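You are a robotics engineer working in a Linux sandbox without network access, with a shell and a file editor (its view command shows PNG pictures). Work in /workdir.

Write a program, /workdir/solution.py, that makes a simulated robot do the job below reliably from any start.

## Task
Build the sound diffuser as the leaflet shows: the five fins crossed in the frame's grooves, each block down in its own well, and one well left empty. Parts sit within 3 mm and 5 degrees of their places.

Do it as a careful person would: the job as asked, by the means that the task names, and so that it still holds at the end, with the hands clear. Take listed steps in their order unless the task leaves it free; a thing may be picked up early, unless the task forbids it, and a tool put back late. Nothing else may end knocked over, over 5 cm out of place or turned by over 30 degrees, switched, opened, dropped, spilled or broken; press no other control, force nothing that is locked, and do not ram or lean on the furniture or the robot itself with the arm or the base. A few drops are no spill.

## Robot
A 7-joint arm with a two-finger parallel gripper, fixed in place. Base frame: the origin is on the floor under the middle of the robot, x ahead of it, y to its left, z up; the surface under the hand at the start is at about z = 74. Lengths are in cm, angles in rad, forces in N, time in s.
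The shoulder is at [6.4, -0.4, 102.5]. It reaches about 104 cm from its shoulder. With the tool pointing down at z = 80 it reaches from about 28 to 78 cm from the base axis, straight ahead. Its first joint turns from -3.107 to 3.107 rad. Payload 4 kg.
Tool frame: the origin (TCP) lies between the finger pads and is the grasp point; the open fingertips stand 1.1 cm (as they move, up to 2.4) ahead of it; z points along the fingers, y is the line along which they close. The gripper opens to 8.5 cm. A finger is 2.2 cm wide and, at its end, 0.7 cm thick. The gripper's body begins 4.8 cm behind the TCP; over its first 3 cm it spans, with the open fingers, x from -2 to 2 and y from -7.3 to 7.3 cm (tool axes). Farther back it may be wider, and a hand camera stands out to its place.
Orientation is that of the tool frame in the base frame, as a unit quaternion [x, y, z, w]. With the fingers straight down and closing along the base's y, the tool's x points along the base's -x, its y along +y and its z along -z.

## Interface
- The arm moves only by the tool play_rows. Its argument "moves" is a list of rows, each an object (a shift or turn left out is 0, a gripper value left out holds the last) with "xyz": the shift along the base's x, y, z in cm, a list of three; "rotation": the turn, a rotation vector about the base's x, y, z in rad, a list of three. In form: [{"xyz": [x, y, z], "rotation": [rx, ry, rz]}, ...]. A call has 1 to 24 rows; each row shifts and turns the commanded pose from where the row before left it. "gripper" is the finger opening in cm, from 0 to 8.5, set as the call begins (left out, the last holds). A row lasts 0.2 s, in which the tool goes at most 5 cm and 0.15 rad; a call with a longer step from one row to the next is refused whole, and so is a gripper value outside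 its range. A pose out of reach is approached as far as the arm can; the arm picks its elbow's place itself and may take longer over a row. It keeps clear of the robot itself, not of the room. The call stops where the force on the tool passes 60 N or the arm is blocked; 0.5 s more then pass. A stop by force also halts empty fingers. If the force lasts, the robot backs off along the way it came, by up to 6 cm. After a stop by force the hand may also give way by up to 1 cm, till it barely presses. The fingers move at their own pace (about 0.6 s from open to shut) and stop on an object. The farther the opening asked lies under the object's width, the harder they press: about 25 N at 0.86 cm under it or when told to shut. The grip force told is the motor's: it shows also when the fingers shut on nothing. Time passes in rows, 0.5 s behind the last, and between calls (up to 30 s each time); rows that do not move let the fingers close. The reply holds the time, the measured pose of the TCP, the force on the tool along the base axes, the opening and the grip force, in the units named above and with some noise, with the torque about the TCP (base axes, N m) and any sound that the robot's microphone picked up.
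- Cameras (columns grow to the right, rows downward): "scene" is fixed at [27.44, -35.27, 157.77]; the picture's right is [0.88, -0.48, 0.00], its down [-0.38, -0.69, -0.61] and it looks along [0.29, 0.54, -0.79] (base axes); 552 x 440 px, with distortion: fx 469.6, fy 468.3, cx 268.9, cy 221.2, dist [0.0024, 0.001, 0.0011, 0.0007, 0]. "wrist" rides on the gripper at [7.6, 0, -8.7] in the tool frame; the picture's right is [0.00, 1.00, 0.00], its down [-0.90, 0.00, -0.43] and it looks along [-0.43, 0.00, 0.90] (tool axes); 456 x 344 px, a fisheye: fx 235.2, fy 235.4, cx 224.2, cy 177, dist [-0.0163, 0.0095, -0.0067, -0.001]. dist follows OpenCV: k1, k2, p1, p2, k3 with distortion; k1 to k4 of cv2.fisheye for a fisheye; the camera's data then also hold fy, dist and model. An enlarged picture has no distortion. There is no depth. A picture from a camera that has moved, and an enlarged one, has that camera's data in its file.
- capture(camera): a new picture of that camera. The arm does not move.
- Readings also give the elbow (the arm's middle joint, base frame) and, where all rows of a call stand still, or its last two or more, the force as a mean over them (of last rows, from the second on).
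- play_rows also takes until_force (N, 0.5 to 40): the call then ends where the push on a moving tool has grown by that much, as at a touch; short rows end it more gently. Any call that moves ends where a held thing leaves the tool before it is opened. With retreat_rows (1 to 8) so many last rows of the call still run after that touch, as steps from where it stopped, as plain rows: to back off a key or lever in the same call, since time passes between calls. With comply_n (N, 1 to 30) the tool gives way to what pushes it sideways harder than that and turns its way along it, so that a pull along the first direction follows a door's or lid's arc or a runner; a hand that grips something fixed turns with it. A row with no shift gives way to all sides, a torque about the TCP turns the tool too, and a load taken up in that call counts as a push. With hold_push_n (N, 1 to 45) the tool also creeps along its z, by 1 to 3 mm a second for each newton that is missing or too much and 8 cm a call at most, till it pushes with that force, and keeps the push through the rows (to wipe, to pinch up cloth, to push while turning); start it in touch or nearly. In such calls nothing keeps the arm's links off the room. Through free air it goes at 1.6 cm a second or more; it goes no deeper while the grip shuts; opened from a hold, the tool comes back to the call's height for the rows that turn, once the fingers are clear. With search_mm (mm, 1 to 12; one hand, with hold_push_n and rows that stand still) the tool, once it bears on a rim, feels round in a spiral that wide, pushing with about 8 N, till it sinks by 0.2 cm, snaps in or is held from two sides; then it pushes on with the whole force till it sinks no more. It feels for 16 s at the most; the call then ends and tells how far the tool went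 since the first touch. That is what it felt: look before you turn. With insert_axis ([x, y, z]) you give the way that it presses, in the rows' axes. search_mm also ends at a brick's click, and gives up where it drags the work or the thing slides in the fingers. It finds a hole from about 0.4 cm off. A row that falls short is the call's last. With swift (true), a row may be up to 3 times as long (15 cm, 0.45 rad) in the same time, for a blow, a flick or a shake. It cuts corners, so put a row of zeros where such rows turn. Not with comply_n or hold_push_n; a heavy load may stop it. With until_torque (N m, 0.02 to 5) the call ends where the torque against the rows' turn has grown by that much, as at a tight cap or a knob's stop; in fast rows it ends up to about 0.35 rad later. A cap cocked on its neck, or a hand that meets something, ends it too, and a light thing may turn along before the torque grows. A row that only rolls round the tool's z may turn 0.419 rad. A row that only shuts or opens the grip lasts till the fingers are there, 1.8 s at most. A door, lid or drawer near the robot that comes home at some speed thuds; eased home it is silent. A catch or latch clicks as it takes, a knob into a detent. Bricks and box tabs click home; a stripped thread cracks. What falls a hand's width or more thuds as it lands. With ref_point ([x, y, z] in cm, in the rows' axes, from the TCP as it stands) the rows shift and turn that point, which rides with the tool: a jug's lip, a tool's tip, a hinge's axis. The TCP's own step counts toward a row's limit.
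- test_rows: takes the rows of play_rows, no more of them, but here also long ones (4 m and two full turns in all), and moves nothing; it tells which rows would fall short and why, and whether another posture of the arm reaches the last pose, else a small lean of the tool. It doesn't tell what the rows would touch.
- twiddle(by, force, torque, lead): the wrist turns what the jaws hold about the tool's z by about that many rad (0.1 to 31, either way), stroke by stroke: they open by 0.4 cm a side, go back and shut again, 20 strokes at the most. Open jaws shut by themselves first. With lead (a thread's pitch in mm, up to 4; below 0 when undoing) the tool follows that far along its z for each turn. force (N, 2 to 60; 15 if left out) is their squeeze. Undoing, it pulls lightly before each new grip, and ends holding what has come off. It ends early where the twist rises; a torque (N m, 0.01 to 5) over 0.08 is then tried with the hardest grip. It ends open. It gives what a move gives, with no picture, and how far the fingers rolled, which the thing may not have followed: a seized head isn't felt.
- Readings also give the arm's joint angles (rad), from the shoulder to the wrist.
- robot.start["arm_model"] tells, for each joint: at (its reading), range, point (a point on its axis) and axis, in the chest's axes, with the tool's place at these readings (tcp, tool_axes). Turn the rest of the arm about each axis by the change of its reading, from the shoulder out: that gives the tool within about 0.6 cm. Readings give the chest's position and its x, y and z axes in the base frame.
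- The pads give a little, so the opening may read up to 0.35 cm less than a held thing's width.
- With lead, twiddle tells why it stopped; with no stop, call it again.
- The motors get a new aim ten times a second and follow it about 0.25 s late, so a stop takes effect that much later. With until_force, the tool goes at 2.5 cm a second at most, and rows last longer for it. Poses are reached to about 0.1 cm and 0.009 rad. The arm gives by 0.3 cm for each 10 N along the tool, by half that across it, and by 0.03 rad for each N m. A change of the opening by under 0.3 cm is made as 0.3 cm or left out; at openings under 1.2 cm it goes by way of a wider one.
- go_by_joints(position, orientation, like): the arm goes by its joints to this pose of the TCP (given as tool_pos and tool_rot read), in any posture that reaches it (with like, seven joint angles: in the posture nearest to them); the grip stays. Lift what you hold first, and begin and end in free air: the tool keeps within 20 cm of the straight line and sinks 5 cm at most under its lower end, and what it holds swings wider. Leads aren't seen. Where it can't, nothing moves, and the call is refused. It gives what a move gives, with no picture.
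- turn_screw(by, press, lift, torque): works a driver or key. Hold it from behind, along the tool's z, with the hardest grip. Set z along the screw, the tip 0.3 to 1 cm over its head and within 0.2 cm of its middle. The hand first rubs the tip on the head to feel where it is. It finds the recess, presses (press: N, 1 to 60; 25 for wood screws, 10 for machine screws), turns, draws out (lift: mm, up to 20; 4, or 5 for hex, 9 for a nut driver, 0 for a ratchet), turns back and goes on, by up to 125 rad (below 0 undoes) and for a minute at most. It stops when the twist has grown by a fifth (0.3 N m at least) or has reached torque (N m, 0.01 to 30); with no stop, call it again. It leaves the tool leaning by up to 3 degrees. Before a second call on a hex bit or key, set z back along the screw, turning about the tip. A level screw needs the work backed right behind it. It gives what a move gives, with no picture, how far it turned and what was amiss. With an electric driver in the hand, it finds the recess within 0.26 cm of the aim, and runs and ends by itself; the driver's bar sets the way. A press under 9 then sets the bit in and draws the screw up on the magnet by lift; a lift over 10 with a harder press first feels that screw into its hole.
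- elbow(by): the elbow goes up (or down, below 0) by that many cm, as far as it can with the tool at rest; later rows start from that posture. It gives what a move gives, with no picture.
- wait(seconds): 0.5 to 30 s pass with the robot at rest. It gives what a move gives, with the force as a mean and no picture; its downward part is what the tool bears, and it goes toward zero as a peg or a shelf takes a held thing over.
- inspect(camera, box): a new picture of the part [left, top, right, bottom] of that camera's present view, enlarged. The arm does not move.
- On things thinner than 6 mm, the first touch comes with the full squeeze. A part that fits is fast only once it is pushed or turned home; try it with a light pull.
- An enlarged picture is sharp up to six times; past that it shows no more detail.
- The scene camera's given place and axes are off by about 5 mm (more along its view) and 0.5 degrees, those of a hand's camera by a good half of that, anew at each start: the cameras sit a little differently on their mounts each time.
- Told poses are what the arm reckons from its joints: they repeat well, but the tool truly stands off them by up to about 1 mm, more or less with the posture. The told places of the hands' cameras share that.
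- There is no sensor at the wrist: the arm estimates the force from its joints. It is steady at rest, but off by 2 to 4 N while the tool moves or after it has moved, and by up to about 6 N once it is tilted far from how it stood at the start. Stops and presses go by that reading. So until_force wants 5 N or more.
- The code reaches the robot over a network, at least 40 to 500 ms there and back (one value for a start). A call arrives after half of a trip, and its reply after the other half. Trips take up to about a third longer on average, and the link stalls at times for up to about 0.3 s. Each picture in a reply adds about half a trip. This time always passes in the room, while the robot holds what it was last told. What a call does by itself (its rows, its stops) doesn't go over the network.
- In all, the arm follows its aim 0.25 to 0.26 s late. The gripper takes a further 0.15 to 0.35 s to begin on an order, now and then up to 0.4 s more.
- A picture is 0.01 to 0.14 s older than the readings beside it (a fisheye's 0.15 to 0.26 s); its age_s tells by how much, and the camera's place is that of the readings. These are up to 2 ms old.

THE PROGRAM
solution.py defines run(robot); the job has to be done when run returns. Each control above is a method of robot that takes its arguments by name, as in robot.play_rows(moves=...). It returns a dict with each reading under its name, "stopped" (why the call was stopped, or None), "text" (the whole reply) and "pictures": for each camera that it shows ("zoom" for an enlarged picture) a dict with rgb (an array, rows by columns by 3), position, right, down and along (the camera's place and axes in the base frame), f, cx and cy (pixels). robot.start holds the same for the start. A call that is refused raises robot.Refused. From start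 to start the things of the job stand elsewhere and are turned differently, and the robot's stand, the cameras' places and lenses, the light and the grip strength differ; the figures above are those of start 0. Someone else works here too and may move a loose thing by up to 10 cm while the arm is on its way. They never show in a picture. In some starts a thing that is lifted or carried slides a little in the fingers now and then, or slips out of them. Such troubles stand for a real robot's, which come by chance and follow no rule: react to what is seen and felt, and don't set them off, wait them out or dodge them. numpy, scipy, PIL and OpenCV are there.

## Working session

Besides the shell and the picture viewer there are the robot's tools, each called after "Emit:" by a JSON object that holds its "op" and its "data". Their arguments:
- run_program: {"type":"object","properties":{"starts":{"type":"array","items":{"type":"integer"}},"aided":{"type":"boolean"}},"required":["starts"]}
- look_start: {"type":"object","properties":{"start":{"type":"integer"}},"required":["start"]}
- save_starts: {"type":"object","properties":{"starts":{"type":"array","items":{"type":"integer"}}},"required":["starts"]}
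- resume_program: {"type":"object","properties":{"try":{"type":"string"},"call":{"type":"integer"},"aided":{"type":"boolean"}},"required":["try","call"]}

Start 0 reads:
clock: 0.0
tool_pos: [35.04, 29.79, 105.31]
tool_rot: [-0.001, 1.0, 0.0, 0.0]
contact_force: [0.0, 0.0, 0.0]
torque: [0.0, 0.0, 0.0]
opening: 8.53
grasp_force: 0.0
joint angles: [0.752, 0.264, -0.058, 1.525, 0.016, 1.351, 2.332]
elbow: [14.4, 7.11, 143.11]
chest position: [0.01, -0.0, 102.49]
chest axes: [[1.0, 0.0004, 0.0], [-0.0004, 1.0, 0.0], [0.0, 0.0, 1.0]]
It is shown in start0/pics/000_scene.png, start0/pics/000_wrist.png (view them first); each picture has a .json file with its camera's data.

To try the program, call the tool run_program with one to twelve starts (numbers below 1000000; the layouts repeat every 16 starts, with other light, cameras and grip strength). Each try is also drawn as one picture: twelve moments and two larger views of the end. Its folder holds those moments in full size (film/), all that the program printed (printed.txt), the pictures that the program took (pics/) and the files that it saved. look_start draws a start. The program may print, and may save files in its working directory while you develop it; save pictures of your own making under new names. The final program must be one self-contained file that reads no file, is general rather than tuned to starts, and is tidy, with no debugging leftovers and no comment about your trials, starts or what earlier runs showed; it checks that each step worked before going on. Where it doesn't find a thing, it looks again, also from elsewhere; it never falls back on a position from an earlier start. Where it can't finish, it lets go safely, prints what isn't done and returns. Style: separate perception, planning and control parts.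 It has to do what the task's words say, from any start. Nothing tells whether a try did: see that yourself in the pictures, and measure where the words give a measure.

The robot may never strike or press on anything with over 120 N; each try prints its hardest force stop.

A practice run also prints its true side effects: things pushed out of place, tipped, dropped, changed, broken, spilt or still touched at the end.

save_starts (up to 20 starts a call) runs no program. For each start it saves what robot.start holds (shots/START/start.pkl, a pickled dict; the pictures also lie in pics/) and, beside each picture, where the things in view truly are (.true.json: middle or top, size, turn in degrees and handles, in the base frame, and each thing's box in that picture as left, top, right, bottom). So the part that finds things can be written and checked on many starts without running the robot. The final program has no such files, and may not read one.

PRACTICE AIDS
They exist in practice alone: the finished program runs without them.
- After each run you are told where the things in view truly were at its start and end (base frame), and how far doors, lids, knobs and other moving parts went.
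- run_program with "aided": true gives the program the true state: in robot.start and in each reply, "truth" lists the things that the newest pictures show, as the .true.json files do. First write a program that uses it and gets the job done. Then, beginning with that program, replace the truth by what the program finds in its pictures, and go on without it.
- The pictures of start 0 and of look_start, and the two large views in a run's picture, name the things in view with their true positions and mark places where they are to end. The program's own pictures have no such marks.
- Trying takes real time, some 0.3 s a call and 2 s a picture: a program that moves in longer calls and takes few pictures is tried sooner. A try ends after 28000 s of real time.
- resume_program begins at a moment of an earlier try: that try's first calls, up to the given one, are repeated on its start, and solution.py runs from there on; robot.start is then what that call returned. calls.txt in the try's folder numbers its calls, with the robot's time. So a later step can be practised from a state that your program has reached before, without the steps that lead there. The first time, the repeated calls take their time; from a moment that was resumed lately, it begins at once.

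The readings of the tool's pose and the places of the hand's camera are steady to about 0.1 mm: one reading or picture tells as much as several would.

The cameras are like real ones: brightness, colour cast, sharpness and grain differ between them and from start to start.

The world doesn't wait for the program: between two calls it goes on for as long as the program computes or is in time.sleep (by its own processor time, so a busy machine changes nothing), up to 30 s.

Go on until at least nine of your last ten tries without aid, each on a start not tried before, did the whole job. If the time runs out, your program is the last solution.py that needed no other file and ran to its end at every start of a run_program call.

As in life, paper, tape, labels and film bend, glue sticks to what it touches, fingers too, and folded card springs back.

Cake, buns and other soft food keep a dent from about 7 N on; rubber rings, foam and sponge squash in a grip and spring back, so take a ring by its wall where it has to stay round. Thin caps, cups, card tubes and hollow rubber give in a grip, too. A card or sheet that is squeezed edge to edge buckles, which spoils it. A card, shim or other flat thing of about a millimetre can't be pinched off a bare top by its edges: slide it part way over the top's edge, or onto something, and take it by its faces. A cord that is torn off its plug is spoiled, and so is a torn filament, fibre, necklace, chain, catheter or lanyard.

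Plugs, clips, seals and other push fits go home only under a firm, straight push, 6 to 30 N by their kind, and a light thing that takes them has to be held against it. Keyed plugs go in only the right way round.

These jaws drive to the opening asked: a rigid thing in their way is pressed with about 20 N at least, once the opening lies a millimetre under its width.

```bash
cd /workdir; ls -laR . | head -50; for f in start0/pics/*.json; do echo $f; cat $f; echo; done; nproc; python3 -c "import cv2, scipy, numpy; print(cv2.__version__, scipy.__version__, numpy.__version__)"
```

```text
.:
total 16
drwxr-xr-x  4 agent agent 4096 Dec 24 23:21 .
drwxr-xr-x 22 root  root  4096 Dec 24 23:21 ..
drwxr-xr-x  2 agent agent 4096 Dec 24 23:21 pics
drwxr-xr-x  3 agent agent 4096 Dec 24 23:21 start0

./pics:
total 8
drwxr-xr-x 2 agent agent 4096 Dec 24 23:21 .
drwxr-xr-x 4 agent agent 4096 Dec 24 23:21 ..

./start0:
total 12
drwxr-xr-x 3 agent agent 4096 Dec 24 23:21 .
drwxr-xr-x 4 agent agent 4096 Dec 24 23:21 ..
drwxr-xr-x 2 agent agent 4096 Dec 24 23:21 pics

./start0/pics:
total 596
drwxr-xr-x 2 agent agent   4096 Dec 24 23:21 .
drwxr-xr-x 3 agent agent   4096 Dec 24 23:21 ..
-rw-r--r-- 1 agent agent    270 Jan  1  1970 000_scene.json
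-rw-r--r-- 1 agent agent 377003 Jan  1  1970 000_scene.png
-rw-r--r-- 1 agent agent    265 Jan  1  1970 000_wrist.json
-rw-r--r-- 1 agent agent 212613 Jan  1  1970 000_wrist.png
start0/pics/000_scene.json
{"position": [27.44, -35.27, 157.77], "right": [0.8796, -0.4758, 0.0], "down": [-0.376, -0.695, -0.6129], "along": [0.2916, 0.539, -0.7902], "f": 469.6, "cx": 268.9, "cy": 221.2, "fy": 468.3, "dist": [0.0024, 0.001, 0.0011, 0.0007, 0], "model": "radial", "age_s": 0.111}
start0/pics/000_wrist.json
{"position": [27.46, 29.76, 114.02], "right": [-0.0015, 1.0, 0.0007], "down": [0.9028, 0.001, 0.43], "along": [0.43, 0.0011, -0.9028], "f": 235.2, "cx": 224.2, "cy": 177.0, "fy": 235.4, "dist": [-0.0163, 0.0095, -0.0067, -0.001], "model": "fisheye", "age_s": 0.179}
2
4.12.0 1.16.1 2.3.5
```

View /workdir/start0/pics/000_scene.png

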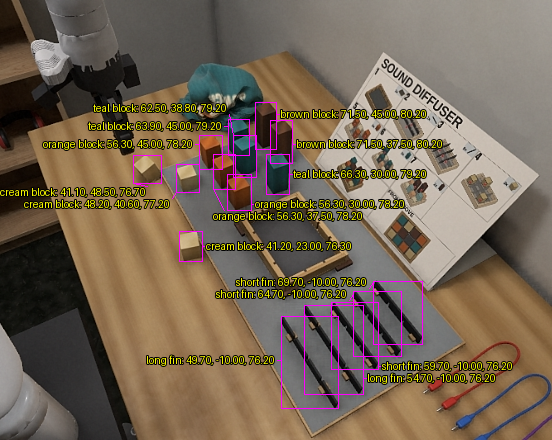

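View /workdir/start0/pics/000_wrist.png

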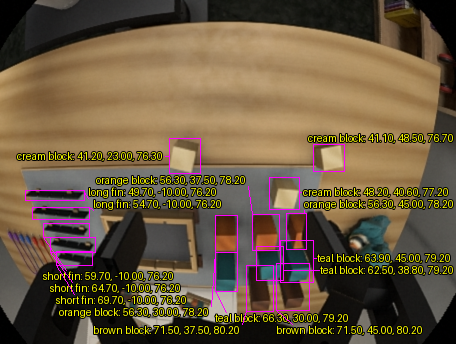

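Emit:
{"op": "save_starts", "data": {"starts": [0,1,2,3,4,5,6,7,8,9,10,11,12,13,14,15]}}

```text
shots/0: start.pkl, pics/000_scene.true.json, pics/000_wrist.true.json
shots/1: start.pkl, pics/000_scene.true.json, pics/000_wrist.true.json
shots/2: start.pkl, pics/000_scene.true.json, pics/000_wrist.true.json
shots/3: start.pkl, pics/000_scene.true.json, pics/000_wrist.true.json
shots/4: start.pkl, pics/000_scene.true.json, pics/000_wrist.true.json
shots/5: start.pkl, pics/000_scene.true.json, pics/000_wrist.true.json
shots/6: start.pkl, pics/000_scene.true.json, pics/000_wrist.true.json
shots/7: start.pkl, pics/000_scene.true.json, pics/000_wrist.true.json
shots/8: start.pkl, pics/000_scene.true.json, pics/000_wrist.true.json
shots/9: start.pkl, pics/000_scene.true.json, pics/000_wrist.true.json
shots/10: start.pkl, pics/000_scene.true.json, pics/000_wrist.true.json
shots/11: start.pkl, pics/000_scene.true.json, pics/000_wrist.true.json
shots/12: start.pkl, pics/000_scene.true.json, pics/000_wrist.true.json
shots/13: start.pkl, pics/000_scene.true.json, pics/000_wrist.true.json
shots/14: start.pkl, pics/000_scene.true.json, pics/000_wrist.true.json
shots/15: start.pkl, pics/000_scene.true.json, pics/000_wrist.true.json
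```

Emit:
{"op": "look_start", "data": {"start": 1}}

```text
clock: 0.0
tool_pos: [47.62, 26.2, 103.1]
tool_rot: [-0.002, 1.0, 0.0, 0.002]
contact_force: [0.0, 0.0, 0.0]
torque: [0.0, 0.0, 0.0]
opening: 8.51
grasp_force: 0.0
joint angles: [0.386, 0.469, -0.286, 1.316, 0.133, 1.374, 2.477]
elbow: [23.69, 6.6, 140.08]
chest position: [0.0, 0.0, 102.51]
chest axes: [[1.0, 0.0004, 0.0], [-0.0004, 1.0, 0.0], [0.0, 0.0, 1.0]]
pictures: runs/002_start1/pics/000_scene.png, runs/002_start1/pics/000_wrist.png
```

```bash
cd /workdir; ls -R shots/0 runs; cat shots/0/pics/000_scene.true.json; echo; python3 -c "
import pickle
d=pickle.load(open('shots/0/start.pkl','rb'))
for k,v in d.items():
    if k=='pictures':
        for c,p in v.items(): print(c,{a:(b if a!='rgb' else b.shape) for a,b in p.items()})
    else: print(k,v)
"
```

```text
runs:
002_start1

runs/002_start1:
pics

runs/002_start1/pics:
000_scene.json
000_scene.png
000_wrist.json
000_wrist.png

shots/0:
pics
start.pkl

shots/0/pics:
000_scene.json
000_scene.png
000_scene.true.json
000_wrist.json
000_wrist.png
000_wrist.true.json
{"time_s": 0.0, "things": [{"name": "long fin", "centre": [49.7, -10.0, 76.2], "size": [18.1, 0.4, 2.6], "yaw": -90.0, "tilt": 0, "foot_top_z": [74.9, 77.5], "box": [281, 316, 338, 408]}, {"name": "long fin", "centre": [54.7, -10.0, 76.2], "size": [18.1, 0.4, 2.6], "yaw": -90.0, "tilt": 0, "foot_top_z": [74.9, 77.5], "box": [304, 305, 363, 394]}, {"name": "short fin", "centre": [59.7, -10.0, 76.2], "size": [13.7, 0.4, 2.6], "yaw": -90.0, "tilt": 0, "foot_top_z": [74.9, 77.5], "box": [331, 302, 378, 369]}, {"name": "short fin", "centre": [64.7, -10.0, 76.2], "size": [13.7, 0.4, 2.6], "yaw": -90.0, "tilt": 0, "foot_top_z": [74.9, 77.5], "box": [353, 291, 401, 356]}, {"name": "short fin", "centre":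 [69.7, -10.0, 76.2], "size": [13.7, 0.4, 2.6], "yaw": -90.0, "tilt": 0, "foot_top_z": [74.9, 77.5], "box": [373, 281, 422, 344]}, {"name": "cream block", "centre": [41.1, 48.5, 76.7], "size": [3.9, 3.9, 4.6], "yaw": 102.0, "tilt": 15, "foot_top_z": [74.0, 79.4], "box": [133, 155, 161, 183]}, {"name": "cream block", "centre": [48.2, 40.6, 77.2], "size": [3.9, 3.9, 4.6], "yaw": 84.0, "tilt": 0, "foot_top_z": [74.9, 79.5], "box": [176, 164, 199, 192]}, {"name": "cream block", "centre": [41.2, 23.0, 76.3], "size": [3.9, 3.9, 4.6], "yaw": 75.0, "tilt": 0, "foot_top_z": [74.0, 78.6], "box": [179, 231, 202, 261]}, {"name": "orange block", "centre": [56.3, 45.0, 78.2], "size": [3.9, 3.9, 6.6], "yaw": -90.0, "tilt": 0, "foot_top_z": [74.9, 81.5], "box": [199, 135, 222, 169]}, {"name": "orange block", "centre": [56.3, 37.5, 78.2], "size": [3.9, 3.9, 6.6], "yaw": -90.0, "tilt": 0, "foot_top_z": [74.9, 81.5], "box": [213, 154, 235, 189]}, {"name": "orange block", "centre": [56.3, 30.0, 78.2], "size": [3.9, 3.9, 6.6], "yaw": -90.0, "tilt": 0, "foot_top_z": [74.9, 81.5], "box": [227, 174, 251, 210]}, {"name": "teal block", "centre": [63.9, 45.0, 79.2], "size": [3.9, 3.9, 8.6], "yaw": -90.0, "tilt": 0, "foot_top_z": [74.9, 83.5], "box": [228, 119, 249, 155]}, {"name": "teal block", "centre": [62.5, 38.8, 79.2], "size": [3.9, 3.9, 8.6], "yaw": 6.0, "tilt": 0, "foot_top_z": [74.9, 83.5], "box": [233, 135, 256, 177]}, {"name": "teal block", "centre": [66.3, 30.0, 79.2], "size": [3.9, 3.9, 8.6], "yaw": -94.0, "tilt": 0, "foot_top_z": [74.9, 83.5], "box": [266, 154, 289, 194]}, {"name": "brown block", "centre": [71.5, 45.0, 80.2], "size": [3.9, 3.9, 10.6], "yaw": -90.0, "tilt": 0, "foot_top_z": [74.9, 85.5], "box": [255, 102, 276, 149]}, {"name": "brown block", "centre": [71.5, 37.5, 80.2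], "size": [3.9, 3.9, 10.6], "yaw": -90.0, "tilt": 0, "foot_top_z": [74.9, 85.5], "box": [270, 120, 292, 163]}]}
stopped None
text clock: 0.0
tool_pos: [35.04, 29.79, 105.31]
tool_rot: [-0.001, 1.0, 0.0, 0.0]
contact_force: [0.0, 0.0, 0.0]
torque: [0.0, 0.0, 0.0]
opening: 8.53
grasp_force: 0.0
joint angles: [0.752, 0.264, -0.058, 1.525, 0.016, 1.351, 2.332]
elbow: [14.4, 7.11, 143.11]
chest position: [0.01, -0.0, 102.49]
chest axes: [[1.0, 0.0004, 0.0], [-0.0004, 1.0, 0.0], [0.0, 0.0, 1.0]]
clock 0.0
tool_pos [35.04, 29.79, 105.31]
tool_rot [-0.001, 1.0, 0.0, 0.0]
contact_force [0.0, 0.0, 0.0]
torque [0.0, 0.0, 0.0]
opening 8.53
grasp_force 0.0
joint angles [0.752, 0.264, -0.058, 1.525, 0.016, 1.351, 2.332]
elbow [14.4, 7.11, 143.11]
chest position [0.01, -0.0, 102.49]
chest axes [[1.0, 0.0004, 0.0], [-0.0004, 1.0, 0.0], [0.0, 0.0, 1.0]]
scene {'position': array([ 27.44, -35.27, 157.77]), 'right': array([ 0.8796, -0.4758,  0.    ]), 'down': array([-0.376 , -0.695 , -0.6129]), 'along': array([ 0.2916,  0.539 , -0.7902]), 'f': 469.6, 'cx': 268.9, 'cy': 221.2, 'fy': 468.3, 'dist': array([0.0024, 0.001 , 0.0011, 0.0007, 0.    ]), 'model': 'radial', 'age_s': 0.111, 'rgb': (440, 552, 3)}
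wrist {'position': array([ 27.46,  29.76, 114.02]), 'right': array([-1.5e-03,  1.0e+00,  7.0e-04]), 'down': array([0.9028, 0.001 , 0.43  ]), 'along': array([ 0.43  ,  0.0011, -0.9028]), 'f': 235.2, 'cx': 224.2, 'cy': 177.0, 'fy': 235.4, 'dist': array([-0.0163,  0.0095, -0.0067, -0.001 ]), 'model': 'fisheye', 'age_s': 0.179, 'rgb': (344, 456, 3)}
arm_model {'at': [0.75206, 0.26442, -0.05707, 1.52612, 0.01553, 1.35141, 2.33263], 'range': [[-3.05433, 3.05433], [-2.19911, 2.19911], [-3.05433, 3.05433], [0.03491, 2.53073], [-3.05433, 3.05433], [-2.04204, 2.04204], [-3.05433, 3.05433]], 'point': [[6.0, 0.0, -12.84], [6.37, -0.39, 0.0], [10.82, 2.9, 20.31], [14.37, 7.09, 40.62], [27.93, 22.27, 36.1], [35.05, 29.78, 33.8], [35.04, 29.79, 17.05]], 'axis': [[0.0, 0.0, 1.0], [-0.6831, 0.7303, 0.0], [-0.1908, -0.1785, -0.9653], [-0.7221, 0.6916, 0.0149], [-0.6728, -0.7072, 0.2175], [-0.7246, 0.6892, -0.0003], [-0.0003, 0.0, 1.0]], 'slides': [False, False, False, False, False, False, False], 'tcp': [35.05, 29.79, 2.85], 'tool_axes': [[-1.0, -0.0014, -0.0003], [-0.0014, 1.0, 0.0], [0.0003, 0.0, -1.0]]}
```

```bash
cd /workdir; python3 -c "
import cv2,numpy as np
for k in range(4):
    ims=[cv2.imread(f'shots/{i}/pics/000_scene.png') for i in range(4*k,4*k+4)]
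    ims=[cv2.resize(i,None,fx=1.6,fy=1.6,interpolation=cv2.INTER_CUBIC) for i in ims]
    print([i.shape for i in ims])
    cv2.imwrite(f'pics/m{k}.png',np.vstack([np.hstack(ims[:2]),np.hstack(ims[2:])]))
"
```

```text
[(704, 883, 3), (704, 883, 3), (704, 883, 3), (704, 883, 3)]
[(704, 883, 3), (704, 883, 3), (704, 883, 3), (704, 883, 3)]
[(704, 883, 3), (704, 883, 3), (704, 883, 3), (704, 883, 3)]
[(704, 883, 3), (704, 883, 3), (704, 883, 3), (704, 883, 3)]
```

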